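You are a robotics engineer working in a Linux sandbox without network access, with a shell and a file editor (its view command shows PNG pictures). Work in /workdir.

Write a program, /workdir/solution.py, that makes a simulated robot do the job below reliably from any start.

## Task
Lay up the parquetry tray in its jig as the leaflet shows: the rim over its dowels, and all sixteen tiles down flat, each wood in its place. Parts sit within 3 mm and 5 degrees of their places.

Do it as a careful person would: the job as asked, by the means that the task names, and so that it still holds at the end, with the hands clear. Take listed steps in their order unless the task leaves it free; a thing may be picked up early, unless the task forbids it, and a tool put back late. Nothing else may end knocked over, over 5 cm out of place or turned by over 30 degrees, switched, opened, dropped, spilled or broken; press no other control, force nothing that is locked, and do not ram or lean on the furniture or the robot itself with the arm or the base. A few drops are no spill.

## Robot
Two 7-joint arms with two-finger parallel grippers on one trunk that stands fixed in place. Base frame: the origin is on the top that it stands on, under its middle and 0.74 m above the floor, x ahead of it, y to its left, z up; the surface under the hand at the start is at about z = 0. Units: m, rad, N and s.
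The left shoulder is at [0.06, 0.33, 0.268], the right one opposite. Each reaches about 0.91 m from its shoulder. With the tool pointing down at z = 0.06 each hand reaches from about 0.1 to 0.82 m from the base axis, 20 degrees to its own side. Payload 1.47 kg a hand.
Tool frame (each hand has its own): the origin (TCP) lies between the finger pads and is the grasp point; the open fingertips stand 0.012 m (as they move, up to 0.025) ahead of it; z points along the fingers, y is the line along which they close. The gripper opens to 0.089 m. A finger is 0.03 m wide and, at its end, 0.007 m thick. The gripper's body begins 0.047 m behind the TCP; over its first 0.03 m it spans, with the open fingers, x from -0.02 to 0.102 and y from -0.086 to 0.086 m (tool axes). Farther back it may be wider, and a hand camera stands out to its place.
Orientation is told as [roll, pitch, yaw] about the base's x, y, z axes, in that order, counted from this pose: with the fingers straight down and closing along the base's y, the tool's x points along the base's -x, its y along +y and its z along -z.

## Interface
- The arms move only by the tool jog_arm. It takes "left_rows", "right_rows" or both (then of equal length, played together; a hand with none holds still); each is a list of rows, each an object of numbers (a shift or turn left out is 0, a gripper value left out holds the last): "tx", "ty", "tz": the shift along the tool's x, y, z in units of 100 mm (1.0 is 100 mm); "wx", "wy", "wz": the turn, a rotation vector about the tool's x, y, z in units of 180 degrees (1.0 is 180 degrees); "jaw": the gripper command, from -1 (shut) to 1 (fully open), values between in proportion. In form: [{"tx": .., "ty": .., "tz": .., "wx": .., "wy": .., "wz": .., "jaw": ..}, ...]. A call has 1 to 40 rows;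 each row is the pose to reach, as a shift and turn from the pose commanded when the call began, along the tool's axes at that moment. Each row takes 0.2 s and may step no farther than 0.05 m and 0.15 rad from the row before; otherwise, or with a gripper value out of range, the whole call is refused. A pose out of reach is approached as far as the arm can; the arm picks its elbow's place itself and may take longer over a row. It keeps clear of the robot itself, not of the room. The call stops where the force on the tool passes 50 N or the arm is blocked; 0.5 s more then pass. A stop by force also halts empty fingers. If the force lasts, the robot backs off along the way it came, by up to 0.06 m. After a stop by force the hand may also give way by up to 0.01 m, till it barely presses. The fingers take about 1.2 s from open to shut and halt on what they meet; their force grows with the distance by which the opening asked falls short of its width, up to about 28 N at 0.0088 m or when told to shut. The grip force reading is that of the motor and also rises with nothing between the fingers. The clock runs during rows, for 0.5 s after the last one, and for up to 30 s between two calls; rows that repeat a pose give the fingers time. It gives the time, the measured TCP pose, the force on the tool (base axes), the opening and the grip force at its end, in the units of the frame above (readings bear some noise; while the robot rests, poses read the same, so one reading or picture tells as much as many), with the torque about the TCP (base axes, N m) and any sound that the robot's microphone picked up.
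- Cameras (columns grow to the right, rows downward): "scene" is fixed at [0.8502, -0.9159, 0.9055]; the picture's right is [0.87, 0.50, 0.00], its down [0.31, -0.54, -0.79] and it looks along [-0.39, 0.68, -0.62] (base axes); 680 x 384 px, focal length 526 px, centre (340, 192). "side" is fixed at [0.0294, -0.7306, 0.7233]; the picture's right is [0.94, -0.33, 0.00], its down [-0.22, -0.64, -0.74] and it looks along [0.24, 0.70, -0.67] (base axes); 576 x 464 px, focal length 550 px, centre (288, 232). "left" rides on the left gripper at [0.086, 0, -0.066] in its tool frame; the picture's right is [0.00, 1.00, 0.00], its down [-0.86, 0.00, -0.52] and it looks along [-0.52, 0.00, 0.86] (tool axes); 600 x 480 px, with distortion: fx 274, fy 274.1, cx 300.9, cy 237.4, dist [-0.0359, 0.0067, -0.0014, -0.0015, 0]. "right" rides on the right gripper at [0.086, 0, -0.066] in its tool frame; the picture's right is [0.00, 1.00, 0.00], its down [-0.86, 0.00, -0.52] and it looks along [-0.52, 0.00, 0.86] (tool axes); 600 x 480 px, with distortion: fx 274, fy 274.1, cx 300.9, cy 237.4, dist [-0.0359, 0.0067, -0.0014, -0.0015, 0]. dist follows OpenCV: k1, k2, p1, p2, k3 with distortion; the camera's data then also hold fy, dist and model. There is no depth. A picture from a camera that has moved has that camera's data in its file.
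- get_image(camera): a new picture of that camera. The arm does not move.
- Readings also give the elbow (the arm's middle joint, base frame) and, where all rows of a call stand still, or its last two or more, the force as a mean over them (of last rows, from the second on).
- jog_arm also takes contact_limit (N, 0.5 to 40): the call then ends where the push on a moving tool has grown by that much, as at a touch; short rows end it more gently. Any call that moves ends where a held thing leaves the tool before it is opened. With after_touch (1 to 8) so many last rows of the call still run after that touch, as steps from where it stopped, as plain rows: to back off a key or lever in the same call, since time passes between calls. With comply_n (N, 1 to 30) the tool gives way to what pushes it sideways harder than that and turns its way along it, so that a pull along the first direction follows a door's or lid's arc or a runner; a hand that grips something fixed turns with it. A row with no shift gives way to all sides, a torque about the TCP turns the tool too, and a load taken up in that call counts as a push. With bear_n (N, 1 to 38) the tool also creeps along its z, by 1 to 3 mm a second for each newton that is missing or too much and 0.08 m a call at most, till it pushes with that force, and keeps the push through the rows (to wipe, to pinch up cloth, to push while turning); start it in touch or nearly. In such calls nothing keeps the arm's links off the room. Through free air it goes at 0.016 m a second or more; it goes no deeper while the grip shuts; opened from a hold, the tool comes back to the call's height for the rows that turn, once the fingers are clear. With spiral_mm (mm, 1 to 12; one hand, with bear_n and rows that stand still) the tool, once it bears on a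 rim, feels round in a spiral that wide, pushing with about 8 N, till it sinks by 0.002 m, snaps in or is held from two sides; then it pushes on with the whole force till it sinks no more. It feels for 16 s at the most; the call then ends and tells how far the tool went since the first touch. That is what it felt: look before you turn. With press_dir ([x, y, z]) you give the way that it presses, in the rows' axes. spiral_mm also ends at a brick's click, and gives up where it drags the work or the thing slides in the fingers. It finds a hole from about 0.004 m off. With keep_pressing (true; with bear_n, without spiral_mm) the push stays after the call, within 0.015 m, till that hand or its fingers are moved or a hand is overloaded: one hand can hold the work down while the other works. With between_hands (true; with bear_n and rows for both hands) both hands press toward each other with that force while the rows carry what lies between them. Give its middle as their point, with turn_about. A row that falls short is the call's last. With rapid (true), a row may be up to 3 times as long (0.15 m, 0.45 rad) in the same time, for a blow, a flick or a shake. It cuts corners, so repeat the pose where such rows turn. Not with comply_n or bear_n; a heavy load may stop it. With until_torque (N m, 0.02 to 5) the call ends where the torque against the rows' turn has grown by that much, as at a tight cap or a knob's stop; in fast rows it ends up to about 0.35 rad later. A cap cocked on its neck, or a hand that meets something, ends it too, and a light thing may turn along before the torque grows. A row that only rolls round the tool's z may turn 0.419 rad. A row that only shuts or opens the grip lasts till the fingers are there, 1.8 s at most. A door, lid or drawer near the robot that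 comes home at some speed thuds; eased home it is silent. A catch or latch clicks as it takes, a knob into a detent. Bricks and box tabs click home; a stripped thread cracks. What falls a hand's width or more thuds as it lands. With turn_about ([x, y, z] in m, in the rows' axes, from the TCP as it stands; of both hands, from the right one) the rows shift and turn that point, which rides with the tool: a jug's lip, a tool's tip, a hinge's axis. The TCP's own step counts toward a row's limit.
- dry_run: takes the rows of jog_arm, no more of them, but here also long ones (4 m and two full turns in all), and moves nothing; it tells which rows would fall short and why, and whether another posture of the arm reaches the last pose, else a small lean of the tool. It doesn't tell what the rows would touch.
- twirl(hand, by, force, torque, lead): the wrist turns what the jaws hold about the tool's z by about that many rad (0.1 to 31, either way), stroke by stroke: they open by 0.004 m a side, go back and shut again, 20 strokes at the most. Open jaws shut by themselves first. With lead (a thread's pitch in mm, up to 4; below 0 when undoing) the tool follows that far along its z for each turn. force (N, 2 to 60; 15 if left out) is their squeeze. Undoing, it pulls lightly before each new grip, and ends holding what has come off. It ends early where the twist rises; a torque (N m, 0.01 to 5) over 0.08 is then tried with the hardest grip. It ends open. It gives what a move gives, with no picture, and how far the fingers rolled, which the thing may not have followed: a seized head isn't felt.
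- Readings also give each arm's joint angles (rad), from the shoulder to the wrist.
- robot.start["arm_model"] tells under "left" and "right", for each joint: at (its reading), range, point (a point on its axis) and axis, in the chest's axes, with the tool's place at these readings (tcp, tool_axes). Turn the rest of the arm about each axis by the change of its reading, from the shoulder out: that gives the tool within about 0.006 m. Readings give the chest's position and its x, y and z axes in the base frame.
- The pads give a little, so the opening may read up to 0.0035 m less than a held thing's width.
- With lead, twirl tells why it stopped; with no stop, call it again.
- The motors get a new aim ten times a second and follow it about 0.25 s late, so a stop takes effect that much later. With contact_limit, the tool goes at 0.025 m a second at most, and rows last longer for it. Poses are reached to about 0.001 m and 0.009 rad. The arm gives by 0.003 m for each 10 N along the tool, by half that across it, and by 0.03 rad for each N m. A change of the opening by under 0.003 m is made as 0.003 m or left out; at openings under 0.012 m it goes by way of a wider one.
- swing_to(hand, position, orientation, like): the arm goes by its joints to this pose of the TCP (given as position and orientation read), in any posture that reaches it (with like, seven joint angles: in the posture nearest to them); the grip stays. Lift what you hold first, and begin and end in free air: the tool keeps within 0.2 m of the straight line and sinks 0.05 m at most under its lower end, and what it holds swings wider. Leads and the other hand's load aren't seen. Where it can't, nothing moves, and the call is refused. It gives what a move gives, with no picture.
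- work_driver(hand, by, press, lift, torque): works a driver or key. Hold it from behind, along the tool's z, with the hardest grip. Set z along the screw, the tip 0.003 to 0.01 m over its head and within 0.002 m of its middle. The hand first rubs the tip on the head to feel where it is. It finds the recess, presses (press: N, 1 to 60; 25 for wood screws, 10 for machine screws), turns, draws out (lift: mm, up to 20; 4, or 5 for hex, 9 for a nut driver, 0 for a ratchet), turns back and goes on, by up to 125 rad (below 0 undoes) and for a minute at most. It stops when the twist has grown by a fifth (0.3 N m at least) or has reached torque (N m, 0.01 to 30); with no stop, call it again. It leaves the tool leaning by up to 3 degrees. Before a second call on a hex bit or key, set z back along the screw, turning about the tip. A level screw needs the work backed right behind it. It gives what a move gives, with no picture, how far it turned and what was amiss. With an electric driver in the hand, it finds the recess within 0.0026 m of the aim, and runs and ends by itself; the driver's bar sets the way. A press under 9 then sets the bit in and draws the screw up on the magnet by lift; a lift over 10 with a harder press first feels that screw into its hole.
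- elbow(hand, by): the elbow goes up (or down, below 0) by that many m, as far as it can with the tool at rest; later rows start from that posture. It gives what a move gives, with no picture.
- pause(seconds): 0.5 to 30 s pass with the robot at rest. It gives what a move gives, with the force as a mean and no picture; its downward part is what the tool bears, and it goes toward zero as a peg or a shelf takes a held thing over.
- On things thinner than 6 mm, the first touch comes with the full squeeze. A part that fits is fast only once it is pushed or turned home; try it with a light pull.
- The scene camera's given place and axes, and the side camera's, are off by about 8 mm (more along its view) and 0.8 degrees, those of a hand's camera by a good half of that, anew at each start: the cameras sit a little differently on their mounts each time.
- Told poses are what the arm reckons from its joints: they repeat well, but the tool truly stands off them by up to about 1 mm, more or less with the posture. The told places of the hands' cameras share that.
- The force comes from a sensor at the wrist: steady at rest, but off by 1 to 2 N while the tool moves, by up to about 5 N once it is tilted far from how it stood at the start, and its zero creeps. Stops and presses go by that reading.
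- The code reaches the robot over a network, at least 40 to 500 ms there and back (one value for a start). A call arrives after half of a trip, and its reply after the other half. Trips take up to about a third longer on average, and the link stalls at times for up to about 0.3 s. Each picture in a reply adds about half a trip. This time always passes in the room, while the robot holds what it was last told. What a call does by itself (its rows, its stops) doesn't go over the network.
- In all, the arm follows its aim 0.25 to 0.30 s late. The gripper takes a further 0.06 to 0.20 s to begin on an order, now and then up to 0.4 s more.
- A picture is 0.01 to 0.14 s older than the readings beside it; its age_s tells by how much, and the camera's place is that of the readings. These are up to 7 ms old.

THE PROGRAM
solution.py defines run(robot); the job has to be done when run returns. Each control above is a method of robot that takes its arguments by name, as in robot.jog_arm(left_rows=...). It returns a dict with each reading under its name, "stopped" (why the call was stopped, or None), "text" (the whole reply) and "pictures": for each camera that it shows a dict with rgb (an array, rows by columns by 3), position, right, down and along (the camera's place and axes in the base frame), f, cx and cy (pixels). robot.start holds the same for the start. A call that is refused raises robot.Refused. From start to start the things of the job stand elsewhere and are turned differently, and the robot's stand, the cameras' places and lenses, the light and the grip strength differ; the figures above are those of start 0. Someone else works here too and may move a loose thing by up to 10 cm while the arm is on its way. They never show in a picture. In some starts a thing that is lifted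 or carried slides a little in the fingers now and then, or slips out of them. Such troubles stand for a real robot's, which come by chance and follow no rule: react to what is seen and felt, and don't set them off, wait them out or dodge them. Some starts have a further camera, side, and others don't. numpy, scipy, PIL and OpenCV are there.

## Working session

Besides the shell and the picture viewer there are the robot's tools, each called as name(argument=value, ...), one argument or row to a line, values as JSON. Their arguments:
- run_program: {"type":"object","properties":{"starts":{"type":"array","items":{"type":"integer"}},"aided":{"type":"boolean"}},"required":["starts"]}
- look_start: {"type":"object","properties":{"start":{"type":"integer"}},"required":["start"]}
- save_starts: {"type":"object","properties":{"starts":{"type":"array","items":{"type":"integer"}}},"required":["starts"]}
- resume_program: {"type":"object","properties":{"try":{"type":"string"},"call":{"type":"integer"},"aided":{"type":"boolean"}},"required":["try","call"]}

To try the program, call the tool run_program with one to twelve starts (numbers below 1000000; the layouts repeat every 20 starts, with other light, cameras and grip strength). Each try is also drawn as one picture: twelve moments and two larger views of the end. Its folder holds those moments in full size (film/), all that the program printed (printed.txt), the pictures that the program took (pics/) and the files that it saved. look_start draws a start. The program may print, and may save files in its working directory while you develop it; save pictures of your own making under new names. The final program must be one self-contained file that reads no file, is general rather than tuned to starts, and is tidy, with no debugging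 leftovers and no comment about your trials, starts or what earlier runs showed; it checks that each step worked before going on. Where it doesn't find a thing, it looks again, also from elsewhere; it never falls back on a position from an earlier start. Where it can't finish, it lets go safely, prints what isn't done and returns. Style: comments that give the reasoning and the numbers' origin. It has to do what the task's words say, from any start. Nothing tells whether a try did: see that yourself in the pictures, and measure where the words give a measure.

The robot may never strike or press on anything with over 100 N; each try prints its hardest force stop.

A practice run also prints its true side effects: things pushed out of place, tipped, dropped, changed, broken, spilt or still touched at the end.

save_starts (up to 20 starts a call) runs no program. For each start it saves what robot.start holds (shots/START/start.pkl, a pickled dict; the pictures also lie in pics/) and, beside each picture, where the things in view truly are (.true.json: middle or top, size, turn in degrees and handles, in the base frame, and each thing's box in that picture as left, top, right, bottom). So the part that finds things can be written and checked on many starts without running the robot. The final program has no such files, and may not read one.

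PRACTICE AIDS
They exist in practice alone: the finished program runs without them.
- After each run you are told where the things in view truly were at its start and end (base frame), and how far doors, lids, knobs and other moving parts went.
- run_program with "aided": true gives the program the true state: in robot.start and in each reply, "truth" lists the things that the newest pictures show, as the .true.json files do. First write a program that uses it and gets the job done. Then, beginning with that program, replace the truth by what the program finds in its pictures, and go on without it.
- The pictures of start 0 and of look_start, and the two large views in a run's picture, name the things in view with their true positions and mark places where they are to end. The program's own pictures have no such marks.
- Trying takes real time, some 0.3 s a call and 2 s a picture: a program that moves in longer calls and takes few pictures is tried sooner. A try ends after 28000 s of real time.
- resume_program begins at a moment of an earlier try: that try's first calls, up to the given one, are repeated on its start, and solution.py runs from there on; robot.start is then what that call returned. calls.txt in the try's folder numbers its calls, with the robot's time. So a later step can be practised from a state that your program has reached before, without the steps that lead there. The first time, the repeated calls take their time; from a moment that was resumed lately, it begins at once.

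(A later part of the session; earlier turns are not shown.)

```bash
cd /workdir; cat src/c_vision.py src/d_arm.py
```

```text
# -------------------------------------------------------------------------------- vision

# The hand camera as the task gives it, in the tool frame; calibration corrects it.
ALONG = unit(np.array([-0.5176, 0, 0.8556]))
MOUNT = frame((0.086, 0, -0.066), np.array([(0, 1, 0), np.cross(ALONG, (0, 1, 0)), ALONG]).T)
HAND_ROW = 415      # below this row of a picture the gripper's body and links begin
EDGE_STEP = 4       # the least change of colour per pixel that counts as an edge


def tip_ahead(gap):
    """How far the fingertips stand ahead of the TCP: they swing on links as they open."""
    return MM * np.interp(gap / MM, (0, 22.4, 44.5, 58.1, 75, 88.7),
                          (24.2, 25.2, 23.6, 21.4, 17, 12))


def finger_prisms(gap):
    """What the fingers and their links hide, in the tool frame."""
    tip = tip_ahead(gap)
    return [Prism(box(-0.016, 0.016, side * gap / 2, side * (gap / 2 + thick)),
                  tip - far, tip - near + 2 * MM)
            for side in (1, -1)
            for thick, near, far in ((0.008, 0, 0.024), (0.016, 0.016, 0.05), (0.05, 0.04, 0.07))]


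class View:
    """A picture of a hand camera, with the tool's pose at that moment."""

    def __init__(self, picture, arm):
        self.arm, self.tool, self.fingers = arm, arm.pose, finger_prisms(arm.gap)
        self.image = cv2.GaussianBlur(picture['rgb'].astype(np.float32), (0, 0), 0.7)
        self.focal = np.array([picture['f'], picture.get('fy', picture['f'])])
        self.centre = np.array([picture['cx'], picture['cy']])
        self.distortion = picture.get('dist', np.zeros(5))

    @property
    def camera(self):
        return self.tool @ self.arm.mount

    def project(self, points):
        points = apply(inverse(self.camera), points)
        depth = np.maximum(points[..., 2], 1 * MM)
        x, y = np.clip(points[..., 0] / depth, -2, 2), np.clip(points[..., 1] / depth, -2, 2)
        k1, k2, p1, p2, k3 = self.distortion
        r = x * x + y * y
        scale = 1 + r * (k1 + r * (k2 + r * k3))
        return self.centre + self.focal * np.stack(
            [x * scale + 2 * p1 * x * y + p2 * (r + 2 * x * x),
             y * scale + 2 * p2 * x * y + p1 * (r + 2 * y * y)], -1)

    def sample(self, pixels):
        """The colours at an (n, m, 2) array of pixels."""
        return cv2.remap(self.image, pixels.astype(np.float32), None, cv2.INTER_LINEAR,
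                         borderMode=cv2.BORDER_REPLICATE)

    def shows(self, points, others=()):
        """Which points lie in the picture, hidden by neither the fingers nor other parts."""
        pixels = self.project(points)
        shown = ((pixels > 5) & (pixels < (self.image.shape[1] - 5, HAND_ROW))).all(1)
        in_tool = apply(inverse(self.tool), points)
        for finger in self.fingers:
            shown &= ~finger.hides(self.arm.mount[:3, 3], in_tool, 1.5 * MM)
        for other in others:
            shown &= ~other.hides(self.camera[:3, 3], points)
        return shown

    def edge_errors(self, part, others, window):
        """Compare the part's edges with the picture's, looking `window` pixels to each side.

        Returns the edge points, the change of their errors per metre that they move, the
        errors in pixels, and their weights (zero where the picture has no edge)."""
        points, tangents, weights = part.edge_points(self.camera[:3, 3], 3.5 / self.focal[0])
        shown = self.shows(points, [other for other in others if other is not part])
        points, tangents, weights = points[shown], tangents[shown], weights[shown]
        if not len(points):
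            return points, points, weights, weights
        pixels = self.project(points)
        slopes = (self.project(points[:, None] + 1e-4 * np.eye(3)) - pixels[:, None]) / 1e-4
        along = unit((slopes * tangents[:, :, None]).sum(1))
        across = np.c_[-along[:, 1], along[:, 0]]
        offsets = np.arange(-window - 1, window + 1.1, 0.5)
        lines = pixels[:, None] + offsets[:, None] * across[:, None]
        colours = sum(self.sample(lines + k * along[:, None]) for k in (-1, 0, 1)) / 3
        steps = np.linalg.norm(colours[:, 2:] - colours[:, :-2], axis=2)
        before, step, after, offsets = steps[:, :-2], steps[:, 1:-1], steps[:, 2:], offsets[2:-2]
        # Of the peaks, a strong and near one is the likeliest; a parabola gives its middle.
        merit = np.sqrt(step) * np.exp(-0.5 * (offsets / window) ** 2)
        merit *= (step > before) & (step >= after) & (step > EDGE_STEP)
        best = np.arange(len(points)), merit.argmax(1)
        bend = np.minimum(before - 2 * step + after, -1e-6)[best]
        found = offsets[best[1]] + 0.25 * np.clip((before - after)[best] / bend, -1, 1)
        weights = weights * np.minimum(step[best] / 15, 1) * (merit[best] > 0)
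        return points, (slopes * across[:, None]).sum(2), -found, weights

    def colour_of(self, part, others=()):
        """The median colour of a tile's upper face, or None if it is hidden."""
        spots = np.vstack([circle((0, 0), radius * MM) * (1.5, 1) for radius in (5, 10, 14)])
        spots = apply(part.pose, np.c_[spots, np.full(len(spots), TILE_HEIGHT)])
        spots = spots[self.shows(spots, [other for other in others if other is not part])]
        return np.median(self.sample(self.project(spots)[None])[0], 0) if len(spots) > 8 else None


def twist_slopes(pose, points, slopes):
    """How edge errors change as the points shift and turn with the given frame."""
    slopes = slopes @ pose[:3, :3]
    return np.c_[slopes, np.cross(apply(inverse(pose), points), slopes)]


def robust_step(jacobian, errors, weights, value, spread, window):
    """One Gauss-Newton step that discounts stray edges and trusts zero within `spread`."""
    prior, step = np.asarray(spread, float) ** -2, np.zeros(len(value))
    for _ in range(6):
        trust = 2 * weights / (1 + ((errors + jacobian @ step) / (0.45 * window)) ** 2) ** 2
        step = -np.linalg.solve(jacobian.T @ (trust[:, None] * jacobian) + np.diag(prior),
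                                jacobian.T @ (trust * errors) + prior * value)
    return step


def matched(errors, weights):
    """The share of the expected edge points that the picture bears out."""
    return np.sum((weights > 0) & (abs(errors) < 1.2)) / max(len(errors), 12)


FIXED = 1e-6
LYING = (0.01, 0.01, FIXED, FIXED, FIXED, 0.2)      # a part can only shift and turn on its base


def fit(part, view, others, spread=LYING, windows=(7, 5, 4, 3, 2, 2), about=None):
    """Move the part till its edges lie on those of the picture; return how well they do.
    `spread` is how far it may shift and turn, in the frame `about` (its own by default)."""
    about = part.pose if about is None else about
    relative, twist = inverse(about) @ part.pose, np.zeros(6)
    for window in windows:
        points, slopes, errors, weights = view.edge_errors(part, others, window)
        twist += robust_step(twist_slopes(about @ nudge(twist), points, slopes), errors, weights,
                             twist, spread, window)
        part.pose = about @ nudge(twist) @ relative
    return matched(errors, weights)


def calibrate(arm, jig, views):
    """Find the camera's true mount, and the jig's pose, from views taken all round it.

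    The spreads follow the task's figures: a camera sits up to about 10 mm and 0.8 degrees
    off its given place, and a told pose is off by a few tenths of a millimetre."""
    spread = np.r_[[5 * MM] * 2, 10 * MM, [15e-3] * 3, LYING,
                   ([0.3 * MM] * 3 + [1e-3] * 3) * len(views)]
    value, start, told = np.zeros(len(spread)), jig.pose, [view.tool for view in views]
    for window in (14, 12, 10, 8, 5, 3, 2, 2):
        blocks = []
        for i, view in enumerate(views):
            points, slopes, errors, weights = view.edge_errors(jig, (), window)
            jacobian = np.zeros((len(points), len(value)))
            jacobian[:, :6] = -twist_slopes(view.camera, points, slopes)
            jacobian[:, 6:12] = twist_slopes(jig.pose, points, slopes)
            jacobian[:, 12 + 6 * i:18 + 6 * i] = -twist_slopes(view.tool, points, slopes)
            blocks.append((jacobian, errors, weights))
        jacobian, errors, weights = map(np.concatenate, zip(*blocks))
        value += robust_step(jacobian, errors, weights, value, spread, window)
        arm.mount, jig.pose = MOUNT @ nudge(value[:6]), start @ nudge(value[6:12])
        for view, pose, error in zip(views, told, value[12:].reshape(-1, 6)):
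            view.tool = pose @ nudge(error)
    return matched(errors, weights)


# A plan of the table, as far as the arms reach: rows run along x, columns along y.
CELL = 2.5 * MM
CORNER = np.array([-0.15, -1.0])
GRID = np.stack(np.meshgrid(CORNER[0] + CELL * np.arange(380), CORNER[1] + CELL * np.arange(800),
                            [0.0], indexing='ij'), -1)[:, :, 0]


def blueness(colours):
    return np.log((colours[..., 2] + 8) / (colours[..., 0] + 8))


def table_colour(views):
    """The table is blue, and fills most of what the survey sees within 0.35 m."""
    colours = []
    for view in views:
        points = GRID[::4, ::4].reshape(-1, 3)
        points = points[np.linalg.norm(points[:, :2] - view.camera[:2, 3], axis=1) < 0.35]
        colours.append(view.sample(view.project(points[view.shows(points)])[None])[0])
    colours = np.vstack(colours)
    return np.median(colours[blueness(colours) > np.median(blueness(colours))], 0)


def footprints(view, height):
    """The plan as one view has it: 1 where something of that height stands, -1 on bare
    table, 0 where it can't tell.

    A thing stands on a cell only if the cell's whole column is seen against something that
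    isn't table. That takes the slanting view out of the things' outlines."""
    covered = blueness(view.image) < 0.5 * blueness(view.arm.table) - 0.04
    signs = np.where(covered, 1, -1).astype(np.float32)
    signs[HAND_ROW:] = 0
    for finger in view.fingers:
        pixels = view.project(apply(view.tool, np.vstack([finger.start, finger.end])))
        hull = cv2.convexHull(pixels.astype(np.int32))
        cv2.fillConvexPoly(signs, hull, 0)
        cv2.polylines(signs, [hull], True, 0, 9)
    plan = np.zeros(GRID.shape[:2], np.float32)
    # Farther off than 55 degrees from straight down, things hide too much of each other.
    near = np.linalg.norm(GRID[..., :2] - view.camera[:2, 3], axis=-1) < 1.43 * view.camera[2, 3]
    rows, columns = np.flatnonzero(near.any(1)), np.flatnonzero(near.any(0))
    window = np.s_[rows[0]:rows[-1] + 1, columns[0]:columns[-1] + 1]
    plan[window] = near[window] * np.min([
        cv2.remap(signs, view.project(GRID[window] + z * UP).astype(np.float32), None,
                  cv2.INTER_LINEAR) for z in (1 * MM, height / 2, height - 1 * MM)], 0)
    return plan


def paint(outlines, pose, shape, corner, grow=0.0):
    """A mask of the outlines at that pose, on cells counted from `corner`."""
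    mask = np.zeros(shape, np.uint8)
    for outline in outlines:
        points = np.asarray(outline) @ pose[:2, :2].T + pose[:2, 3]
        cells = np.round(16 * (points - corner)[:, ::-1] / CELL).astype(np.int32)
        cv2.fillConvexPoly(mask, cells, 1, shift=4)
    return cv2.distanceTransform(1 - mask, cv2.DIST_L2, 3) <= grow / CELL


def search(plan, outlines, yaws, least, ignored=()):
    """Poses, best first, where the outlines are covered and a band of table lies round them.
    A perfect match scores 1; half of the band covered, or of the outlines bare, scores 0.5."""
    half = int(max(np.linalg.norm(outline, axis=1).max() for outline in outlines) / CELL) + 5
    shape, corner = (2 * half + 1,) * 2, -half * CELL
    x, y, width, height = cv2.boundingRect((plan > 0).astype(np.uint8))
    if not width:
        return []
    x, y = max(x - 8, 0), max(y - 8, 0)
    plan = plan[y:y + height + 16, x:x + width + 16]
    best, best_yaw = np.full(plan.shape, -1.0), np.zeros(plan.shape)
    for yaw in yaws:
        turn = flat(yaw=yaw)
        inside = paint(outlines, turn, shape, corner)
        band = paint(outlines, turn, shape, corner, 8 * MM) & ~inside
        band &= ~paint(ignored, turn, shape, corner, 4 * MM)
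        kernel = (inside / inside.sum() - band / band.sum()).astype(np.float32) / 2
        score = cv2.filter2D(plan, -1, kernel, borderType=cv2.BORDER_CONSTANT)
        best_yaw[score > best], best = yaw, np.maximum(score, best)
    found = []
    while best.max() > least:
        row, column = np.unravel_index(best.argmax(), best.shape)
        place = CORNER + CELL * np.array([row + y, column + x])
        found.append((best[row, column], flat(*place, yaw=best_yaw[row, column])))
        cv2.circle(best, (int(column), int(row)), int(0.035 / CELL), -1, -1)
    return found


# ------------------------------------------------------------------------------ the arms

FULL_GAP = 88.7 * MM
DOWN = np.diag([1.0, -1.0, -1.0])       # the tool pointing down, its camera toward +x
TRAVEL_Z = 0.095    # TCP height at which a held part clears the rim and dowels by 20 mm
TOUCH = 4.0         # N: well above the sensor's 1 to 2 N of error in motion
# Near 180 degrees of twist the last joint reaches its end and the arm contorts. Pointing down,
# the hand gets no nearer to its own shoulder than 0.18 m; leaning, it gains the wrist's offset.
TWIST_LIMIT = 145 * DEG
NEAREST, FARTHEST, WRIST_HEIGHT = 0.187, 0.71, 0.22


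class Trouble(Exception):
    """A step did not work out; it may be tried again from a fresh look."""


def hand_points(gap):
    """Points on the lower surfaces of the fingers, their links, the body and the camera."""
    tip, half = tip_ahead(gap), gap / 2
    layers = [(0.015, half, tip), (0.015, half + 0.004, tip), (0.015, half + 0.0075, tip),
              (0.012, half + 0.016, tip - 0.012), (0.016, half + 0.03, tip - 0.035)]
    points = [(x, side * y, z) for width, y, z in layers for side in (1, -1)
              for x in np.linspace(-width, width, 7)]
    points += [(x, y, -0.047) for x in (-0.02, 0, 0.02)
               for y in np.linspace(-half - 0.045, half + 0.045, 9)]
    points += [(x, y, -0.047) for x in np.linspace(0.04, 0.102, 5) for y in (-0.03, 0, 0.03)]
    return np.array(points)


class Arm:
    def __init__(self, robot, name):
        self.robot, self.name = robot, name
        self.side = 1 if name == 'left' else -1
        first_joint = robot.start['arm_model'][name]['point'][0]
        self.shoulder = np.add(first_joint, robot.start['chest position'])[:2]
        self.mount, self.table, self.parked = MOUNT, None, False
        self.read(robot.start)
        self.aim, self.readings, self.arrived = self.pose, 1, True

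    def read(self, reply):
        turn = Rotation.from_euler('xyz', reply[self.name + '_orientation']).as_matrix()
        self.pose = frame(reply[self.name + '_position'], turn @ np.diag([-1.0, 1.0, -1.0]))
        self.gap = reply[self.name + '_finger_gap']
        self.joints = reply[self.name + '_joint angles']
        self.force = np.array(reply[self.name + '_ft_force'])

    def look(self):
        return View(self.robot.get_image(camera=self.name)['pictures'][self.name], self)

    # Poses are planned round the shoulder, where they part into what each joint does:
    # (bearing, radius, height, sideways tilt, lean of the wrist outward, twist).

    def polar(self, pose):
        x, y = pose[:2, 3] - self.shoulder
        bearing = np.arctan2(y, x)
        turn = Rotation.from_matrix(flat(yaw=-bearing)[:3, :3] @ pose[:3, :3] @ DOWN)
        return np.r_[bearing, np.hypot(x, y), pose[2, 3], turn.as_euler('XYZ')]

    def at(self, bearing, radius, height, tilt=0.0, lean=0.0, twist=0.0):
        turn = Rotation.from_euler('XYZ', (tilt, lean, twist)).as_matrix() @ DOWN
        return flat(*self.shoulder, yaw=bearing) @ frame((radius, 0, height), turn)

    def effort(self, pose):
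        """How awkward a pose is for this arm: 0 if easy, infinite if beyond it."""
        _, radius, _, _, lean, twist = self.polar(pose)
        wrist = radius + WRIST_HEIGHT * np.sin(lean)
        if abs(twist) > TWIST_LIMIT or not NEAREST < wrist < FARTHEST:
            return np.inf
        return (twist / TWIST_LIMIT) ** 4 + ((wrist - 0.42) / 0.25) ** 4

    def arc(self, start, end, radius=None):
        """Steps from one pose to another round the shoulder, by way of `radius` if given."""
        corners = [self.polar(start), self.polar(end)]
        if radius:
            corners[1:1] = [np.r_[corner[0], min(corner[1], radius), corner[2:]]
                            for corner in corners]
        poses = []
        for a, b in zip(corners, corners[1:]):
            bearing, out, up, tilt, lean, twist = b - a
            shift = np.linalg.norm((bearing * max(a[1], b[1]), out, up))
            turn = np.linalg.norm((bearing + twist, abs(tilt) + abs(lean)))
            count = int(np.ceil(max(shift / 0.045, turn / 0.135, abs(twist) / 0.2)))
            poses += [self.at(*(a + (b - a) * (i + 1) / count)) for i in range(count)]
        return poses or [end]

    def rows(self, poses, gap=None):
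        rows, turn = [], np.zeros(3)
        for pose in poses:
            shift, short = np.split(twist_of(inverse(self.aim) @ pose), 2)
            # Past half a circle, a rotation vector has to go on growing instead of flipping over.
            turn = min((short + laps * 2 * np.pi * unit(short) for laps in (0, -1, 1)),
                       key=lambda vector: np.linalg.norm(vector - turn))
            values = np.r_[shift / 0.1, turn / np.pi].tolist()
            rows.append(dict(zip(('tx', 'ty', 'tz', 'wx', 'wy', 'wz'), values)))
            if gap is not None:
                rows[-1]['jaw'] = float(np.clip(2 * gap / FULL_GAP - 1, -1, 1))
        return {self.name + '_rows': rows}

    def reaches(self, poses):
        """Whether the robot itself finds nothing against passing through these poses."""
        poses = poses[::-int(np.ceil(len(poses) / 30))][::-1]
        try:
            return 'fall short' not in self.robot.dry_run(**self.rows(poses))['text']
        except self.robot.Refused:
            return False

    def jog(self, poses, gap=None, **options):
        """Play the poses in one call; return why it was stopped, if it was.

        Rows count from the pose last commanded, which isn't told, and the joints settle up to
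        1 mm off it. So `aim` keeps to the pose asked for, and drifts only slowly toward the
        readings. Touches and presses alter just its height; anything else starts it afresh."""
        self.parked = False
        reply = self.robot.jog_arm(**self.rows(poses, gap), **options)
        self.read(reply)
        asked = shifted(poses[-1], z=self.pose[2, 3] - poses[-1][2, 3]) if options else poses[-1]
        miss = twist_of(inverse(asked) @ self.pose)
        self.arrived = np.linalg.norm(miss[:3]) < 2.5 * MM and np.linalg.norm(miss[3:]) < 0.03
        if not self.arrived or 'spiral_mm' in options:
            self.aim, self.readings = self.pose, 1
        elif options:
            self.aim = asked
        else:
            self.readings = min(self.readings + 1, 7)
            self.aim = asked @ nudge(miss / self.readings)
        return reply['stopped']

    def follow(self, poses, gap=None):
        """Go through free air. A call holds 40 rows, and turns of under half a circle."""
        while poses:
            turns = [np.linalg.norm(twist_of(inverse(self.aim) @ pose)[3:]) for pose in poses[:40]]
            count = next((i for i, turn in enumerate(turns) if turn > 2.9), len(turns))
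            stopped = self.jog(poses[:count], gap)
            if not stopped and not self.arrived:
                stopped = self.jog(self.line(poses[count - 1]), gap)
            if stopped or not self.arrived:
                raise Trouble(stopped or f'the {self.name} arm fell short')
            poses = poses[count:]

    def line(self, end, step=0.04, start=None):
        start = self.aim if start is None else start
        way = twist_of(inverse(start) @ end)
        count = int(max(np.linalg.norm(way[:3]) / step, np.linalg.norm(way[3:]) / 0.13)) + 1
        return [start @ nudge(way * (i + 1) / count) for i in range(count)]

    def feel(self, end, limit=TOUCH):
        """Go slowly to a pose; return whether the hand touched something on the way."""
        return bool(self.jog(self.line(end), contact_limit=limit))

    def set_gap(self, gap):
        self.jog([self.aim], gap)

    def rise(self, height=TRAVEL_Z):
        """The steps straight up to that height; the first is short, to part gently."""
        if self.aim[2, 3] > height - 2 * MM:
            return []
        first = shifted(self.aim, z=min(6 * MM, height - self.aim[2, 3]))
        return [first] + self.line(shifted(self.aim, z=height - self.aim[2, 3]), start=first)

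    def swing_home(self):
        """Go by the joints to the arm's own side, into a posture with the elbow straight up."""
        home = self.home()
        turn = Rotation.from_matrix(home[:3, :3] @ np.diag([-1.0, 1.0, -1.0])).as_euler('xyz')
        self.read(self.robot.swing_to(hand=self.name, position=home[:3, 3].tolist(),
                                      orientation=turn.tolist(),
                                      like=[-np.pi / 2, -0.45, 0, 2.1, 0, 1.45, 0]))
        self.aim, self.readings, self.parked = self.pose, 1, True

    def home(self):
        return self.at(self.side * np.pi / 2, 0.34, 0.34)
```

```bash
cd /workdir; cat src/e_job.py
```

```text
# ------------------------------------------------------------------------------- the job

WIDTH = {'tile': TILE_WIDTH, 'rail': RIM_WIDTH, 'end': RIM_WIDTH}
HEIGHT = {'tile': TILE_HEIGHT, 'rail': RIM_HEIGHT, 'end': RIM_HEIGHT}
VIEW_Z = {'tile': TRAVEL_Z, 'rail': 0.17, 'end': 0.17}      # from where the whole part is in view
APPROACH_ROOM = 14 * MM     # how much wider than a part the fingers open to go round it
RELEASE_ROOM = 5 * MM       # and to let it go
BEAR = 4.0                  # N on a tile's face: the fingertips then grip better than the floor
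OVERSHOOT = 3 * MM          # the fingertips slip by this much once a tile has met a wall
# In a picture a wood's colour, over that of the table beside it (logarithms, red to blue).
WOODS = {'maple': (0.55, 0.4, 0.2), 'cherry': (0.45, -0.15, -0.7), 'walnut': (-0.2, -0.65, -0.95)}
LEAFLET_STRIP = box(0, 0.025, -LEAFLET_HALF, LEAFLET_HALF)


def grip_at(kind, x, y, heading, tips):
    """The tool's pose on a part, with the fingertips that high above its lower face."""
    return flat(x, y, tips + tip_ahead(WIDTH[kind]), heading) @ frame(axes=DOWN)


def grips_of(kind, tips):
    """(cost, tool pose on the part) for each way to hold it across two parallel faces."""
    if kind == 'tile':
        spots = [(abs(along) / 0.01, along * np.cos(side), along * np.sin(side), side)
                 for side in (30 * DEG, -30 * DEG) for along in MM * np.array([0, 8, -8])]
    elif kind == 'rail':
        spots = [(abs(along) / 0.02, along, 0, 0) for along in MM * np.array([0, 25, -25, 55, -55])]
    else:
        spots = [(0, *leg_point(side, 62 * MM, RIM_WIDTH / 2), side * 120 * DEG)
                 for side in (1, -1)]
    return [(cost, grip_at(kind, x, y, heading + flip, tips))
            for cost, x, y, heading in spots for flip in (0, np.pi)]


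def hover(pose, height=TRAVEL_Z):
    return shifted(pose, z=max(height - pose[2, 3], 0))


def clearance(points, parts):
    return min((part.distance(points) for part in parts), default=np.inf)


def tile_points(pose):
    corners = SHAPES['tile'][0].outline
    outline = np.vstack([np.linspace(a, b, 12, endpoint=False)
                         for a, b in zip(corners, np.roll(corners, -1, 0))] + [np.zeros((1, 2))])
    return apply(pose, np.c_[outline, np.full(len(outline), TILE_HEIGHT / 2)])


def overlap(a, b):
    """Whether two parts on the table would take up the same room."""
    return apart(a.pose, b.pose) < 0.25 and any(
        cv2.intersectConvexConvex(*(
            apply(part.pose, prism.start[prism.face_b[:, 2] > 0])[:, :2].astype(np.float32) / MM
            for part, prism in ((a, one), (b, other))))[0] > 300
        for one in a.prisms for other in b.prisms)


def wood_of(tile, view, others):
    """The wood whose colour a tile has, or None. Shade alters brightness more than hue."""
    colour = view.colour_of(tile, others)
    if colour is None:
        return None
    colour = np.log((colour + 4) / (view.arm.table + 4))
    tile.col = colour
    misses = {wood: np.linalg.norm(miss - 0.5 * miss.mean())
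              for wood, miss in ((wood, colour - own) for wood, own in WOODS.items())}
    wood = min(misses, key=misses.get)
    return wood if misses[wood] < 0.5 else None


class Job:
    def __init__(self, robot):
        self.robot = robot
        self.arms = [Arm(robot, 'left'), Arm(robot, 'right')]
        self.jig = self.leaflet = None
        self.loose = []     # the parts that lie about, as last seen
        self.laid = {}      # place: pose in the jig's frame

    # ---- what is where

    def tray(self):
        """The parts laid so far, in the base frame."""
        return [Part(place.kind, self.jig.pose @ pose, place.wood)
                for place, pose in self.laid.items()]

    def things(self, but=None):
        parts = [self.jig, self.leaflet] + self.tray() + self.loose
        return [part for part in parts if part is not None and part is not but]

    def survey_views(self, arm):
        """Three pictures from high up, from the arm's far side round to the other arm."""
        views = []
        for bearing in (65, 10, -45):
            self.go(arm, arm.at(arm.side * bearing * DEG, 0.3, 0.37, lean=-20 * DEG), FULL_GAP)
            views.append(arm.look())
        return views

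    def find_jig(self, views):
        plans = [footprints(view, BOARD_TOP) for view in views]
        plan = sum(plans) / np.maximum(sum(plan != 0 for plan in plans), 1)
        found = search(plan, [SHAPES['jig'][0].outline], np.arange(-90, 90, 2) * DEG, 0.55)
        if not found:
            raise Trouble('the jig is not to be seen')
        self.jig = Part('jig', found[0][1])
        yaws = yaw_of(self.jig.pose) + np.arange(-40, 41, 2) * DEG
        behind = box(0.025, 0.05, -0.3, 0.3)
        found = [pose for _, pose in search(plan, [LEAFLET_STRIP], yaws, 0.55, [behind])
                 if 0.17 < apply(inverse(self.jig.pose), pose[:3, 3])[0] < 0.45]
        if found:
            self.leaflet = Part('leaflet', found[0] @ flat(-12 * MM) @ ON_ITS_SIDE)

    def calibrate_camera(self, arm, far_views):
        views = []
        for twist, out, aside, height in ((-100, 0, 40, 0.17), (0, 30, 0, 0.12),
                                          (100, 0, -40, 0.17)):
            bearing, radius = arm.polar(self.jig.pose @ frame(axes=DOWN))[:2]
            self.go(arm, arm.at(bearing + aside * MM / radius, max(radius + out * MM, 0.21),
                                height, twist=twist * DEG))
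            views.append(arm.look())
        quality = calibrate(arm, self.jig, views + far_views)
        log('calibrated', arm.name, quality, twist_of(inverse(MOUNT) @ arm.mount) / MM,
            self.jig.pose[:2, 3] / MM, yaw_of(self.jig.pose) / MM)
        if quality < 0.6:
            raise Trouble(f'the {arm.name} camera could not be calibrated')

    def spot_parts(self, view, plans):
        """The loose parts that a picture shows."""
        matches = []
        for kind, yaws, ignored in (('end', np.arange(0, 360, 4), [HANDLE]),
                                    ('rail', np.arange(0, 180, 3), []),
                                    ('tile', np.arange(0, 180, 6), [])):
            if any(place.kind == kind and place not in self.laid for place in PLACES):
                outlines = [prism.outline for prism in SHAPES[kind]]
                matches += [(score, Part(kind, pose)) for score, pose in
                            search(plans[HEIGHT[kind]], outlines, yaws * DEG, 0.62, ignored)]
        parts = []
        for score, part in sorted(matches, key=lambda match: -match[0]):
            part.score = score
            if not any(overlap(part, other) for other in parts):
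                parts.append(part)
        others, seen = [self.jig] + self.tray() + parts, []
        for part in parts:
            # The outline hardly tells which way a rail's mitres face; its edges do.
            start, fits = part.pose, []
            for turn in (0, np.pi) if part.kind == 'rail' else (0,):
                part.pose = start @ flat(yaw=turn)
                fits.append((fit(part, view, others), part.pose))
            quality, part.pose = max(fits, key=lambda result: result[0])
            part.range = np.linalg.norm(view.camera[:3, 3] - part.pose[:3, 3])
            part.wood = wood_of(part, view, others) if part.kind == 'tile' else None
            log('  seen', part.wood or part.kind, part.pose[:2, 3] / MM, yaw_of(part.pose) / DEG,
                part.score, [round(float(f[0]), 2) for f in fits], getattr(part, 'col', ''))
            if quality > 0.66 and (part.wood or part.kind != 'tile'):
                seen.append(part)
        return seen

    def note(self, view):
        """Bring the list of loose parts up to date with what a picture shows."""
        jig = paint([SHAPES['jig'][0].outline], self.jig.pose, GRID.shape[:2], CORNER, 3 * MM)
        plans = {height: footprints(view, height) * ~jig for height in set(HEIGHT.values())}
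        seen = self.spot_parts(view, plans)
        for old in list(self.loose):
            twin = next((part for part in seen if part.kind == old.kind and overlap(part, old)),
                        None)
            if twin:
                seen.remove(twin)
                if twin.range < old.range or apart(twin.pose, old.pose) > 8 * MM:
                    vars(old).update(vars(twin))
                continue
            mask = paint([prism.outline for prism in old.prisms], old.pose, GRID.shape[:2], CORNER)
            if np.mean(plans[HEIGHT[old.kind]][mask] < -0.5) > 0.35:
                self.loose.remove(old)
        for part in seen:
            rivals = [old for old in self.loose if overlap(part, old)]
            if all(part.score > old.score for old in rivals):
                self.loose = [old for old in self.loose if old not in rivals] + [part]

    def prepare(self):
        for arm in self.arms:
            arm.follow(arm.rise(0.35))
        for arm in self.arms:
            arm.swing_home()
        surveys = [self.survey_views(arm) for arm in self.arms]
        for arm, views in zip(self.arms, surveys):
            arm.table = table_colour(views)
        self.find_jig(surveys[0] + surveys[1])
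        for arm, views in reversed(list(zip(self.arms, surveys))):
            self.calibrate_camera(arm, views)
        for view in surveys[0] + surveys[1]:
            self.note(view)
        log('loose', ''.join(sorted((part.wood or part.kind)[0] for part in self.loose)),
            self.leaflet and (self.leaflet.pose[:2, 3], round(yaw_of(self.leaflet.pose) / DEG)))

    def look_over(self, arm, pose):
        """Look at the surroundings of a spot from 0.3 m up, from two sides."""
        bearing, radius = arm.polar(pose @ frame(axes=DOWN))[:2]
        for twist in (-60 * DEG, 60 * DEG):
            self.go(arm, arm.at(bearing, np.clip(radius, 0.25, 0.6), 0.25, twist=twist), FULL_GAP)
            self.note(arm.look())

    # ---- moving about

    def route(self, arm, start, end, load=np.zeros((0, 3))):
        """Steps from one raised pose to another that keep clear of the leaflet, or None."""
        points = np.vstack([hand_points(FULL_GAP), load])
        for radius in (None, 0.42, 0.3):
            poses = arm.arc(start, end, radius)
            if self.leaflet is None or all(self.leaflet.distance(apply(pose, points)) > 0
                                           for pose in poses):
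                return poses
        return None

    def travel(self, arm, pose, gap=None, load=np.zeros((0, 3))):
        """Rise, and go over to a raised pose."""
        rise = arm.rise()
        way = self.route(arm, rise[-1] if rise else arm.aim, pose, load)
        if way is None:
            raise Trouble('the leaflet is in the way')
        if gap is not None:
            arm.follow(rise)
            rise = []
        arm.follow(rise + way, gap)

    def park(self, arm):
        if not arm.parked:
            self.travel(arm, arm.home())
            # Moves by the tool let the elbow wander sideways, which the third joint shows.
            if abs(arm.joints[2]) > 0.25:
                arm.swing_home()
            arm.parked = True

    def make_room_for(self, arm):
        for other in self.arms:
            if other is not arm:
                self.park(other)

    def go(self, arm, *where, **how):
        self.make_room_for(arm)
        self.travel(arm, *where, **how)

    def can_pass(self, arm, stations):
        """Whether the arm can visit these poses in turn, from above."""
        self.make_room_for(arm)
        poses, last = arm.rise(), hover(arm.aim)
        for station in stations:
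            way = self.route(arm, last, hover(station))
            if way is None:
                return False
            poses += way[::-2][::-1] + [station, hover(station)]
            last = hover(station)
        return arm.reaches(poses)

    # ---- planning

    def set_downs(self, place):
        """(cost, pose in the jig's frame, grip) for each way to set a part down for a place."""
        if place.kind != 'tile':
            return [(cost, place.pose, grip) for cost, grip in grips_of(place.kind, 8 * MM)]
        walls = [Part(other.kind, other.pose) for other in self.laid]
        fingers = hand_points(TILE_WIDTH + RELEASE_ROOM)
        if not place.lead:
            return [(cost, place.pose, grip) for cost, grip in grips_of('tile', 7 * MM)
                    if clearance(apply(shifted(place.pose, z=8 * MM) @ grip, fingers), walls)
                    > 0.9 * MM]
        entry = shifted(place.pose, *(place.lead * place.out - 1 * MM * place.into))
        found = []
        for i, j in itertools.product(range(-14, 15), repeat=2):
            pose = shifted(place.pose, *(PITCH / 8 * (i * direction(0) + j * direction(60))))
            if apart(pose, entry) > 0.075 or abs(pose[0, 3]) > 0.07 or abs(pose[1, 3]) > 0.1:
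                continue
            room = clearance(tile_points(pose), walls)
            way = np.linspace(pose[:3, 3], entry[:3, 3], 8) - pose[:3, 3]
            if room < 0.2 * MM or clearance(np.vstack(
                    [tile_points(pose) + step for step in way]), walls) < -0.2 * MM:
                continue
            for cost, grip in grips_of('tile', 2.5 * MM):
                finger_room = clearance(apply(pose @ grip, fingers), walls)
                if finger_room > 1.5 * MM:
                    tight = max(4 * MM - room, 0) + max(4 * MM - finger_room, 0)
                    found.append((cost + apart(pose, entry) / 0.02 + tight / MM, pose, grip))
        return found

    def plan_transfer(self, place, set_downs):
        """The easiest (arm, part, grip, pose to set it down at) for a place, or None."""
        options = []
        turns = (0, np.pi) if place.kind == 'tile' else (0,)
        for arm in self.arms:
            ends = {}
            for (cost, pose, grip), turn in itertools.product(set_downs, turns):
                pose = pose @ flat(yaw=turn)
                # Turned half round, a tile needs its grip turned too, to have the same room.
                grip = flat(yaw=turn) @ grip
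                cost += arm.effort(self.jig.pose @ pose @ grip)
                if cost < np.inf:
                    ends.setdefault(grip.round(4).__add__(0.0).tobytes(), []).append(
                        (cost, pose, grip))
            for part in self.loose:
                if (part.kind, part.wood) != (place.kind, place.wood):
                    continue
                fingers = hand_points(WIDTH[part.kind] + APPROACH_ROOM)
                for choices in ends.values():
                    start = part.pose @ choices[0][2]
                    effort = arm.effort(start) + 0.5 * arm.parked + (part is not self.wanted)
                    if effort == np.inf:
                        continue
                    room = clearance(apply(start, fingers), self.things(but=part))
                    if room > 2 * MM:
                        effort += max(6 * MM - room, 0) / (2 * MM)
                        options += [(effort + cost, arm, part, grip, pose)
                                    for cost, pose, grip in choices]
        options.sort(key=lambda option: option[0])
        refused = set()
        for cost, arm, part, grip, pose in options:
            stations = [part.pose @ grip, self.jig.pose @ pose @ grip]
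            keys = [(arm.name, station.round(3).tobytes()) for station in stations]
            if refused.intersection(keys):
                continue
            if self.can_pass(arm, stations):
                return arm, part, grip, pose
            refused.add(keys[1] if self.can_pass(arm, stations[:1]) else keys[0])
        return None

    # ---- steps

    def pick(self, place):
        """Take up a part for the place; return the arm, the part in it, and where it goes."""
        set_downs, self.wanted = self.set_downs(place), None
        for _ in range(6):
            plan = self.plan_transfer(place, set_downs)
            if plan is None:
                self.pull_out(place)
                continue
            arm, part, grip, goal = plan
            self.wanted, width = part, WIDTH[part.kind]
            self.go(arm, hover(part.pose @ grip, VIEW_Z[part.kind]), width + APPROACH_ROOM)
            part.range = np.inf
            self.note(arm.look())
            log('hover', arm.name, part.wood or part.kind, part.pose[:2, 3] / MM, part.range,
                twist_of(inverse(arm.pose) @ hover(part.pose @ grip)) / MM)
            if part.range == np.inf:
                self.loose = [other for other in self.loose if other is not part]
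                self.look_over(arm, part.pose)
            elif np.linalg.norm(twist_of(inverse(arm.pose) @ hover(part.pose @ grip))
                                * (1, 1, 0, 0, 0, 0.05)) < 7 * MM:
                break
        else:
            raise Trouble('no part for it could be reached')
        target = part.pose @ grip
        arm.follow(arm.line(shifted(target, z=HEIGHT[part.kind] + 6 * MM)))
        if arm.feel(target):
            raise Trouble('the fingers met something on the way down')
        arm.set_gap(width - 10 * MM if part.kind == 'tile' else 0)
        log('gripped', arm.gap / MM, arm.force)
        if not width - 4.5 * MM < arm.gap < width + 2 * MM:
            arm.set_gap(width + APPROACH_ROOM)
            raise Trouble('the fingers did not close on the part')
        self.loose.remove(part)
        return arm, part, grip, goal

    def sight_jig(self, view, hiding=()):
        """Measure the jig anew, so that this arm's own small errors drop out."""
        before = self.jig.pose
        quality = fit(self.jig, view, self.tray() + list(hiding),
                      (1 * MM, 1 * MM, FIXED, FIXED, FIXED, 5e-3), (4, 3, 2, 2))
        log('jig', quality, twist_of(inverse(before) @ self.jig.pose)[[0, 1, 5]] / MM)

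    def carry(self, arm, part, grip, goal):
        """Bring the part over its goal; return how it truly sits in the fingers."""
        load = apply(inverse(grip), np.vstack([prism.start for prism in part.prisms]))
        self.go(arm, hover(self.jig.pose @ goal @ grip), load=load)
        view = arm.look()
        part.pose = arm.pose @ inverse(grip)
        quality = fit(part, view, (), (3 * MM, 0.5 * MM, 2 * MM, 0.01, 0.05, 0.01),
                      (8, 6, 4, 3, 2, 2), arm.pose)
        log('in hand', quality, twist_of(inverse(arm.pose) @ part.pose @ grip) / MM, arm.gap / MM)
        if quality < 0.5:
            raise Trouble('the part is not in the fingers as it should be')
        self.sight_jig(view, [part])
        return inverse(part.pose) @ arm.pose

    def seat_rim(self, arm, place, grip):
        """Lower a rail or an end over its dowels."""
        # An end meets the rails' mitres before its dowels, so it keeps a little to the outside.
        seated = self.jig.pose @ place.pose @ flat(0.3 * MM * (place.kind == 'end')) @ grip
        arm.follow(arm.line(shifted(seated, z=RIM_HEIGHT + 4 * MM)))
        arm.feel(shifted(seated, z=-2 * MM), 8)
        log('rim down', (arm.pose[:3, 3] - seated[:3, 3]) / MM, arm.force)
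        if arm.pose[2, 3] - seated[2, 3] > 1.5 * MM:
            arm.jog([arm.aim] * 3, bear_n=12, spiral_mm=3)
            log('spiral', (arm.pose[:3, 3] - seated[:3, 3]) / MM, arm.force)
        arm.set_gap(RIM_WIDTH + 2 * RELEASE_ROOM)
        arm.follow(arm.rise())
        view = arm.look()
        part = Part(place.kind, self.jig.pose @ place.pose)
        quality = fit(part, view, self.tray(), windows=(3, 2, 2))
        log('rim seen', quality, twist_of(inverse(self.jig.pose @ place.pose) @ part.pose) / MM)
        self.laid[place] = place.pose

    def set_down(self, arm, place, grip, goal):
        seated = self.jig.pose @ goal @ grip
        arm.follow(arm.line(shifted(seated, z=RIM_HEIGHT + 4 * MM)))
        arm.feel(shifted(seated, z=-2 * MM), 6)
        log('tile down', (arm.pose[:3, 3] - (self.jig.pose @ goal @ grip)[:3, 3]) / MM, arm.force)
        arm.set_gap(TILE_WIDTH + RELEASE_ROOM)

    def fingertip_poses(self, arm, spots, top):
        """(effort, poses) for ways to press the shut fingertips on these spots in turn."""
        _, radius, *_ = min((arm.polar(flat(*spot[:2]) @ frame(axes=DOWN)) for spot in spots),
                            key=lambda polar: polar[1])
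        bearing = arm.polar(flat(*spots[0][:2]) @ frame(axes=DOWN))[0]
        lean = np.arcsin(np.clip((NEAREST + 3 * MM - radius) / WRIST_HEIGHT, 0, 0.5))
        found = []
        for twist in ([0.0] if lean else
                      [wrap(yaw_of(arm.aim) - bearing)] + list(np.arange(-120, 121, 30) * DEG)):
            axes = arm.at(bearing, 0, 0, 0, lean, twist)[:3, :3]
            # Leaning, the fingertips touch with their outer edge.
            tip = axes @ (0.015 * (lean > 0), 0, tip_ahead(0))
            poses = [frame(np.r_[spot[:2], top] - tip, axes) for spot in spots]
            effort = max(arm.effort(pose) for pose in poses) + 4 * lean + 2 * arm.parked
            found.append((effort + abs(wrap(yaw_of(poses[0]) - yaw_of(arm.aim))) / 2, poses))
        return found

    def slide(self, tile, spots):
        """Press the shut fingertips on a tile's face, and draw it through the spots."""
        top = tile.pose[2, 3] + TILE_HEIGHT
        options = [(effort, arm, poses) for arm in self.arms
                   for effort, poses in self.fingertip_poses(arm, spots, top) if effort < np.inf]
        for _, arm, poses in sorted(options, key=lambda option: option[0]):
            points = np.vstack([apply(shifted(pose, z=2 * MM), hand_points(0)) for pose in poses])
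            if clearance(points, self.things(but=tile)) > 0.5 * MM and self.can_pass(
                    arm, [poses[0], poses[-1]]):
                break
        else:
            raise Trouble('the tile can not be reached to slide it')
        above = shifted(poses[0], z=16 * MM)
        if apart(arm.aim, above) < 0.03 and not arm.parked:
            arm.follow(arm.rise(above[2, 3]))
        else:
            self.go(arm, hover(above))
        arm.follow(arm.line(above), 0)
        if arm.gap > 3 * MM:
            arm.set_gap(0)
        touched = arm.feel(shifted(poses[0], z=-4 * MM), 3)
        height = arm.pose[2, 3] - poses[0][2, 3]
        log('touch', touched, height / MM, arm.force)
        if not touched:
            raise Trouble('the fingertips did not find the tile')
        steps, last = [arm.aim] * 2, arm.aim
        for pose in poses[1:]:
            pose = shifted(pose, z=last[2, 3] - pose[2, 3])
            steps += arm.line(pose, 8 * MM, last) + [pose]
            last = pose
        press = (-UP @ arm.aim[:3, :3]).tolist()
        stopped = arm.jog(steps, bear_n=BEAR, press_dir=press)
        log('slid', stopped, (arm.pose[:3, 3] - poses[-1][:3, 3]) / MM, arm.force, len(steps))
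        arm.aim = arm.pose
        arm.follow(arm.rise())
        return arm

    def slide_home(self, place, pose):
        """Slide a tile that lies at `pose` in the jig's frame to its wall and along it."""
        start, home = pose[:3, 3], place.pose[:3, 3]
        lead = np.clip((start - home) @ place.out, 0, place.lead)
        lead = place.lead if apart(pose, place.pose) > 12 * MM else lead
        spots = [start, home + lead * place.out - 1 * MM * place.into,
                 home + lead * place.out + 2 * MM * place.into,
                 home - OVERSHOOT * place.out + 2.5 * MM * place.into,
                 home - OVERSHOOT * place.out + (OVERSHOOT + 1 * MM) * place.into]
        spots = apply(self.jig.pose, np.array(spots) - 3 * MM * place.into + 2 * MM * place.out)
        return self.slide(Part('tile', self.jig.pose @ pose), spots)

    def lay(self, place):
        log('==', place)
        arm, part, grip, goal = self.pick(place)
        log('goal', (goal[:2, 3] - place.pose[:2, 3]) / MM, grip[:3, 3] / MM)
        grip = self.carry(arm, part, grip, goal)
        if place.kind != 'tile':
            return self.seat_rim(arm, place, grip)
        self.set_down(arm, place, grip, goal)
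        pose = goal
        for _ in range(3):
            arm = self.slide_home(place, pose)
            view = arm.look()
            tile = Part('tile', self.jig.pose @ place.pose)
            self.sight_jig(view, [tile])
            quality = fit(tile, view, self.tray(), windows=(8, 6, 4, 3, 2, 2))
            pose = inverse(self.jig.pose) @ tile.pose
            miss = pose[:3, 3] - place.pose[:3, 3]
            log('tile seen', quality, miss @ place.out / MM, miss @ place.into / MM,
                wrap(yaw_of(pose) - yaw_of(place.pose)) / DEG)
            if quality < 0.5:
                raise Trouble('the tile is not where it should be')
            if np.linalg.norm(miss) < 1.8 * MM:
                break
        self.laid[place] = pose

    def pull_out(self, place):
        """Slide a tile that lies too near to the robot to be gripped out to where it can be."""
        tiles = [part for part in self.loose if (part.kind, part.wood) == ('tile', place.wood)]
        options = []
        for tile in tiles:
            arm = min(self.arms, key=lambda arm: np.linalg.norm(tile.pose[:2, 3] - arm.shoulder))
            others = self.things(but=tile)
            for heading, length in itertools.product(np.arange(-180, 180, 15) * DEG,
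                                                     np.arange(0.03, 0.2, 0.015)):
                way = length * np.array([np.cos(heading), np.sin(heading), 0])
                end = shifted(tile.pose, *way)
                bearing, radius = arm.polar(end @ frame(axes=DOWN))[:2]
                swept = np.vstack([tile_points(tile.pose) + way * k for k in np.linspace(.2, 1, 9)])
                if (radius > NEAREST + 0.025 and abs(bearing) < 80 * DEG
                        and way[:2] @ (tile.pose[:2, 3] - arm.shoulder) > 0
                        and clearance(swept, others) > 4 * MM):
                    room = clearance(tile_points(end), others)
                    options.append((length + 5 * max(0.025 - room, 0), arm, tile, way))
        if not options:
            raise Trouble('no part for it can be reached')
        _, arm, tile, way = min(options, key=lambda option: option[0])
        log('pull out', tile.pose[:2, 3] / MM, way / MM)
        spot = tile.pose[:3, 3] + 8 * MM * unit(way)
        arm = self.slide(tile, [spot, spot + way])
        tile.pose, tile.range = shifted(tile.pose, *way), np.inf
        self.note(arm.look())

    def run(self):
        self.prepare()
        for place in PLACES:
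            self.lay(place)
        for arm in self.arms:
            self.park(arm)


def run(robot):
    Job(robot).run()
```

```bash
cd /workdir; cat src/z_dev.py build.sh lg.sh rec.py sp.py ed.py; ls runs/009_start4 runs/009_start4/pics | head -60; python3 rec.py 009 4 44 62 | cut -c1-260
```

```text
# ---- dev shim
import pickle, time, traceback, os
VERBOSE = True
np.set_printoptions(precision=2, suppress=True, linewidth=200)
_F = open(os.environ.get('LOGFILE', 'log.txt'), 'w')
_S = {'t': 0, 'n': 0, 'pic': 0}
def log(*a):
    print('%4d %6.1f' % (_S['n'], _S['t']), *[('%.2f' % x) if isinstance(x, (float, np.floating)) else x for x in a], file=_F, flush=True)
class _Rec:
    def __init__(s, r):
        s.r = r; s.start = r.start; s.Refused = r.Refused; s.f = open('rec.pkl', 'wb') if not os.environ.get('LOGFILE') else open(os.devnull, 'wb'); s.dump('start', {}, r.start)
    def dump(s, name, kw, rep):
        if isinstance(rep, dict):
            rep = dict(rep); rep['pictures'] = {c: {k: v for k, v in p.items() if k != 'rgb'} for c, p in (rep.get('pictures') or {}).items()}
        pickle.dump((name, kw, rep), s.f); s.f.flush()
    def __getattr__(s, name):
        def call(**kw):
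            _S['n'] += 1
            try: rep = getattr(s.r, name)(**kw)
            except s.Refused as e:
                s.dump(name, kw, str(e)); log('REFUSED', name, e); raise
            s.dump(name, kw, rep); _S['t'] = rep.get('time_s', _S['t'])
            if name == 'dry_run' and 'short' in rep['text']: log('  dry', rep['text'][:130])
            if name == 'jog_arm' and rep['stopped'] and 'as much as was asked' not in rep['stopped']: log('STOPPED', rep['stopped'])
            return rep
        return call
_look = Arm.look; _init = Job.__init__; _SN = open('snap.pkl', 'wb')
def _job_init(s, r): _S['job'] = s; _init(s, r)
def _look2(a):
    v = _look(a); j = _S['job']; _S['pic'] += 1; log('PIC', _S['pic'])
    pickle.dump(dict(n=_S['n'], arm=a.name, pose=a.pose, gap=a.gap, mount=a.mount, table=a.table, jig=j.jig and j.jig.pose, leaflet=j.leaflet and j.leaflet.pose,
                     laid={PLACES.index(k): p for k, p in j.laid.items()}, loose=[(p.kind, p.pose, p.wood) for p in j.loose]), _SN); _SN.flush()
    return v
Arm.look = _look2; Job.__init__ = _job_init
_run = run
def run(robot):
    try: _run(_Rec(robot))
    except Exception:
        log(traceback.format_exc()); print(traceback.format_exc()[-80:])
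#!/bin/bash
cd /workdir; cat src/a_geom.py src/b_kit.py src/c_vision.py src/d_arm.py src/e_job.py $1 src/z_dev.py > solution.py; python3 -m py_compile solution.py && wc -l solution.py
#!/bin/bash
# lg.sh run start [from-call] [to-call]
grep -E '^ *[0-9]+ +[0-9.]+ ' /workdir/runs/$1_start$2/log.txt | awk -v a=${3:-0} -v b=${4:-99999} '$1>=a && $1<=b' | sed -E 's/ +/ /g; s/\[ /[/g; s/ \]/]/g; s/hand would fall short//; s/\(1 is at the shoulder\)//' | cut -c1-${W:-150} | grep -vE "${X:-^$}"
import pickle,sys
def load(r,s,name='rec'):
    f=open(f'/workdir/runs/{r}_start{s}/{name}.pkl','rb'); R=[]
    try:
        while 1: R.append(pickle.load(f))
    except EOFError: pass
    return R
if __name__=='__main__':
    R=load(sys.argv[1],sys.argv[2])
    for i in range(int(sys.argv[3]),min(int(sys.argv[4])+1,len(R))):
        n,kw,rep=R[i]; h='left' if 'left_rows' in kw or kw.get('hand')=='left' else 'right'
        if n in('dry_run','get_image') or isinstance(rep,str): print(i,n,rep if isinstance(rep,str) else rep['text'][:100] if n=='dry_run' else ''); continue
        rows=kw.get(h+'_rows',[{}])
        print(i,n,h,len(rows),{k:round(v,3) for k,v in rows[-1].items() if abs(v)>2e-3},{k:v for k,v in kw.items() if 'rows' not in k and k!='press_dir'},rep[h+'_position'],rep[h+'_ft_force'],rep[h+'_finger_gap'],(rep['stopped'] or '')[:70], rep[h+'_joint angles'] if len(sys.argv)>5 else '')
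# sp.py run start cols scale pic numbers...  (program pictures by order, 1-based)
import sys,glob,cv2
from mont import mont
r,s,c,sc=sys.argv[1:5]; F=sorted(f for f in glob.glob(f'/workdir/runs/{r}_start{s}/pics/*.png') if '/000_' not in f)
N=[int(x) for x in sys.argv[5:]]
mont([cv2.imread(F[n-1 if n>0 else n])[:420] for n in N],'/workdir/pics/a.png',int(c),scale=float(sc),labels=[str(n) for n in N])
def sub(f,a,b,n=1):
    f='/workdir/src/'+f; s=open(f).read(); assert s.count(a)>=1,('missing',a[:60]); assert n==0 or s.count(a)==n,('count',s.count(a),a[:60]); open(f,'w').write(s.replace(a,b))
def between(f,a,b,new):
    f='/workdir/src/'+f; s=open(f).read(); assert s.count(a)==1,('count',s.count(a),a[:60]); i=s.index(a); j=s.index(b,i+len(a)) if b else len(s); open(f,'w').write(s[:i]+new+s[j:])
runs/009_start4:
calls.txt
film
film.png
log.txt
pics
printed.txt
rec.pkl
snap.pkl
solution.py

runs/009_start4/pics:
000_left.json
000_left.png
000_right.json
000_right.png
000_scene.json
000_scene.png
000_side.json
000_side.png
007_left.json
007_left.png
009_left.json
009_left.png
012_left.json
012_left.png
016_right.json
016_right.png
018_right.json
018_right.png
021_right.json
021_right.png
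024_right.json
024_right.png
026_right.json
026_right.png
029_right.json
029_right.png
037_left.json
037_left.png
040_left.json
040_left.png
042_left.json
042_left.png
045_left.json
045_left.png
056_left.json
056_left.png
063_left.json
063_left.png
071_left.json
071_left.png
078_left.json
078_left.png
085_left.json
085_left.png
092_left.json
092_left.png
099_left.json
099_left.png
44 jog_arm left 1 {'tx': -0.004, 'ty': -0.005, 'tz': 0.298, 'jaw': -1.0} {} [0.3104, -0.0001, 0.0652] [-0.4, 0.2, 0.0] 0.0  
45 jog_arm left 1 {'jaw': -1.0} {} [0.3104, -0.0002, 0.0652] [-0.3, 0.1, 0.0] 0.0  
46 jog_arm left 1 {'tz': 0.12} {'contact_limit': 3} [0.3107, 0.0003, 0.0574] [-0.5, 0.2, -0.1] 0.0 stopped in row 1 (left hand): the force on the tool changed by as much 
47 jog_arm left 8 {'tx': 0.35} {'bear_n': 4} [0.3114, -0.0347, 0.0574] [-1.1, 2.3, 4.0] 0.0  
48 jog_arm left 3 {'tx': -0.3, 'tz': -0.376} {} [0.3106, -0.0047, 0.0933] [-0.3, 0.1, -0.4] 0.0  
49 get_image 
50 jog_arm left 1 {'tx': 0.046, 'ty': -0.018, 'tz': 0.296, 'jaw': -1.0} {} [0.3123, -0.0099, 0.065] [-0.4, -0.1, 0.0] 0.0  
51 jog_arm left 1 {'jaw': -1.0} {} [0.3121, -0.0096, 0.0649] [-0.4, 0.1, -0.1] 0.0  
52 jog_arm left 1 {'tz': 0.119} {'contact_limit': 3} [0.313, -0.01, 0.0574] [-0.4, 0.2, 0.0] 0.0 stopped in row 1 (left hand): the force on the tool changed by as much 
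53 jog_arm left 8 {'tx': -0.35} {'bear_n': 4} [0.3131, 0.0242, 0.0573] [-0.7, -2.0, 4.8] 0.0  
54 jog_arm left 3 {'tx': -0.3, 'tz': -0.377} {} [0.3122, 0.0558, 0.0937] [-0.4, 0.3, -0.5] 0.0  
55 get_image 
56 jog_arm left 2 {'tx': 0.546, 'ty': -0.016, 'tz': 0.296, 'jaw': -1.0} {} [0.3138, 0.0005, 0.0635] [0.2, 0.4, -0.3] 0.0  
57 jog_arm left 1 {'jaw': -1.0} {} [0.3138, 0.0012, 0.0635] [-0.3, 0.5, 0.1] 0.0  
58 jog_arm left 1 {'tz': 0.115} {'contact_limit': 3} [0.3143, 0.0011, 0.0574] [-1.0, 0.3, 0.6] 0.0 stopped in row 1 (left hand): the force on the tool changed by as much 
59 jog_arm left 8 {'ty': -0.35} {'bear_n': 4} [0.3495, 0.0017, 0.0564] [-0.7, 0.3, -0.1] 0.0  
60 jog_arm left 3 {'tx': -0.3, 'tz': -0.386} {} [0.3492, 0.0312, 0.095] [-0.6, 0.4, 0.0] 0.0  
61 get_image 
62 jog_arm left 2 {'tx': 0.323, 'ty': 0.283, 'tz': 0.298, 'wz': -0.019, 'jaw': -1.0} {} [0.3205, -0.0007, 0.0652] [-0.2, 0.2, -0.1] 0.0  
```

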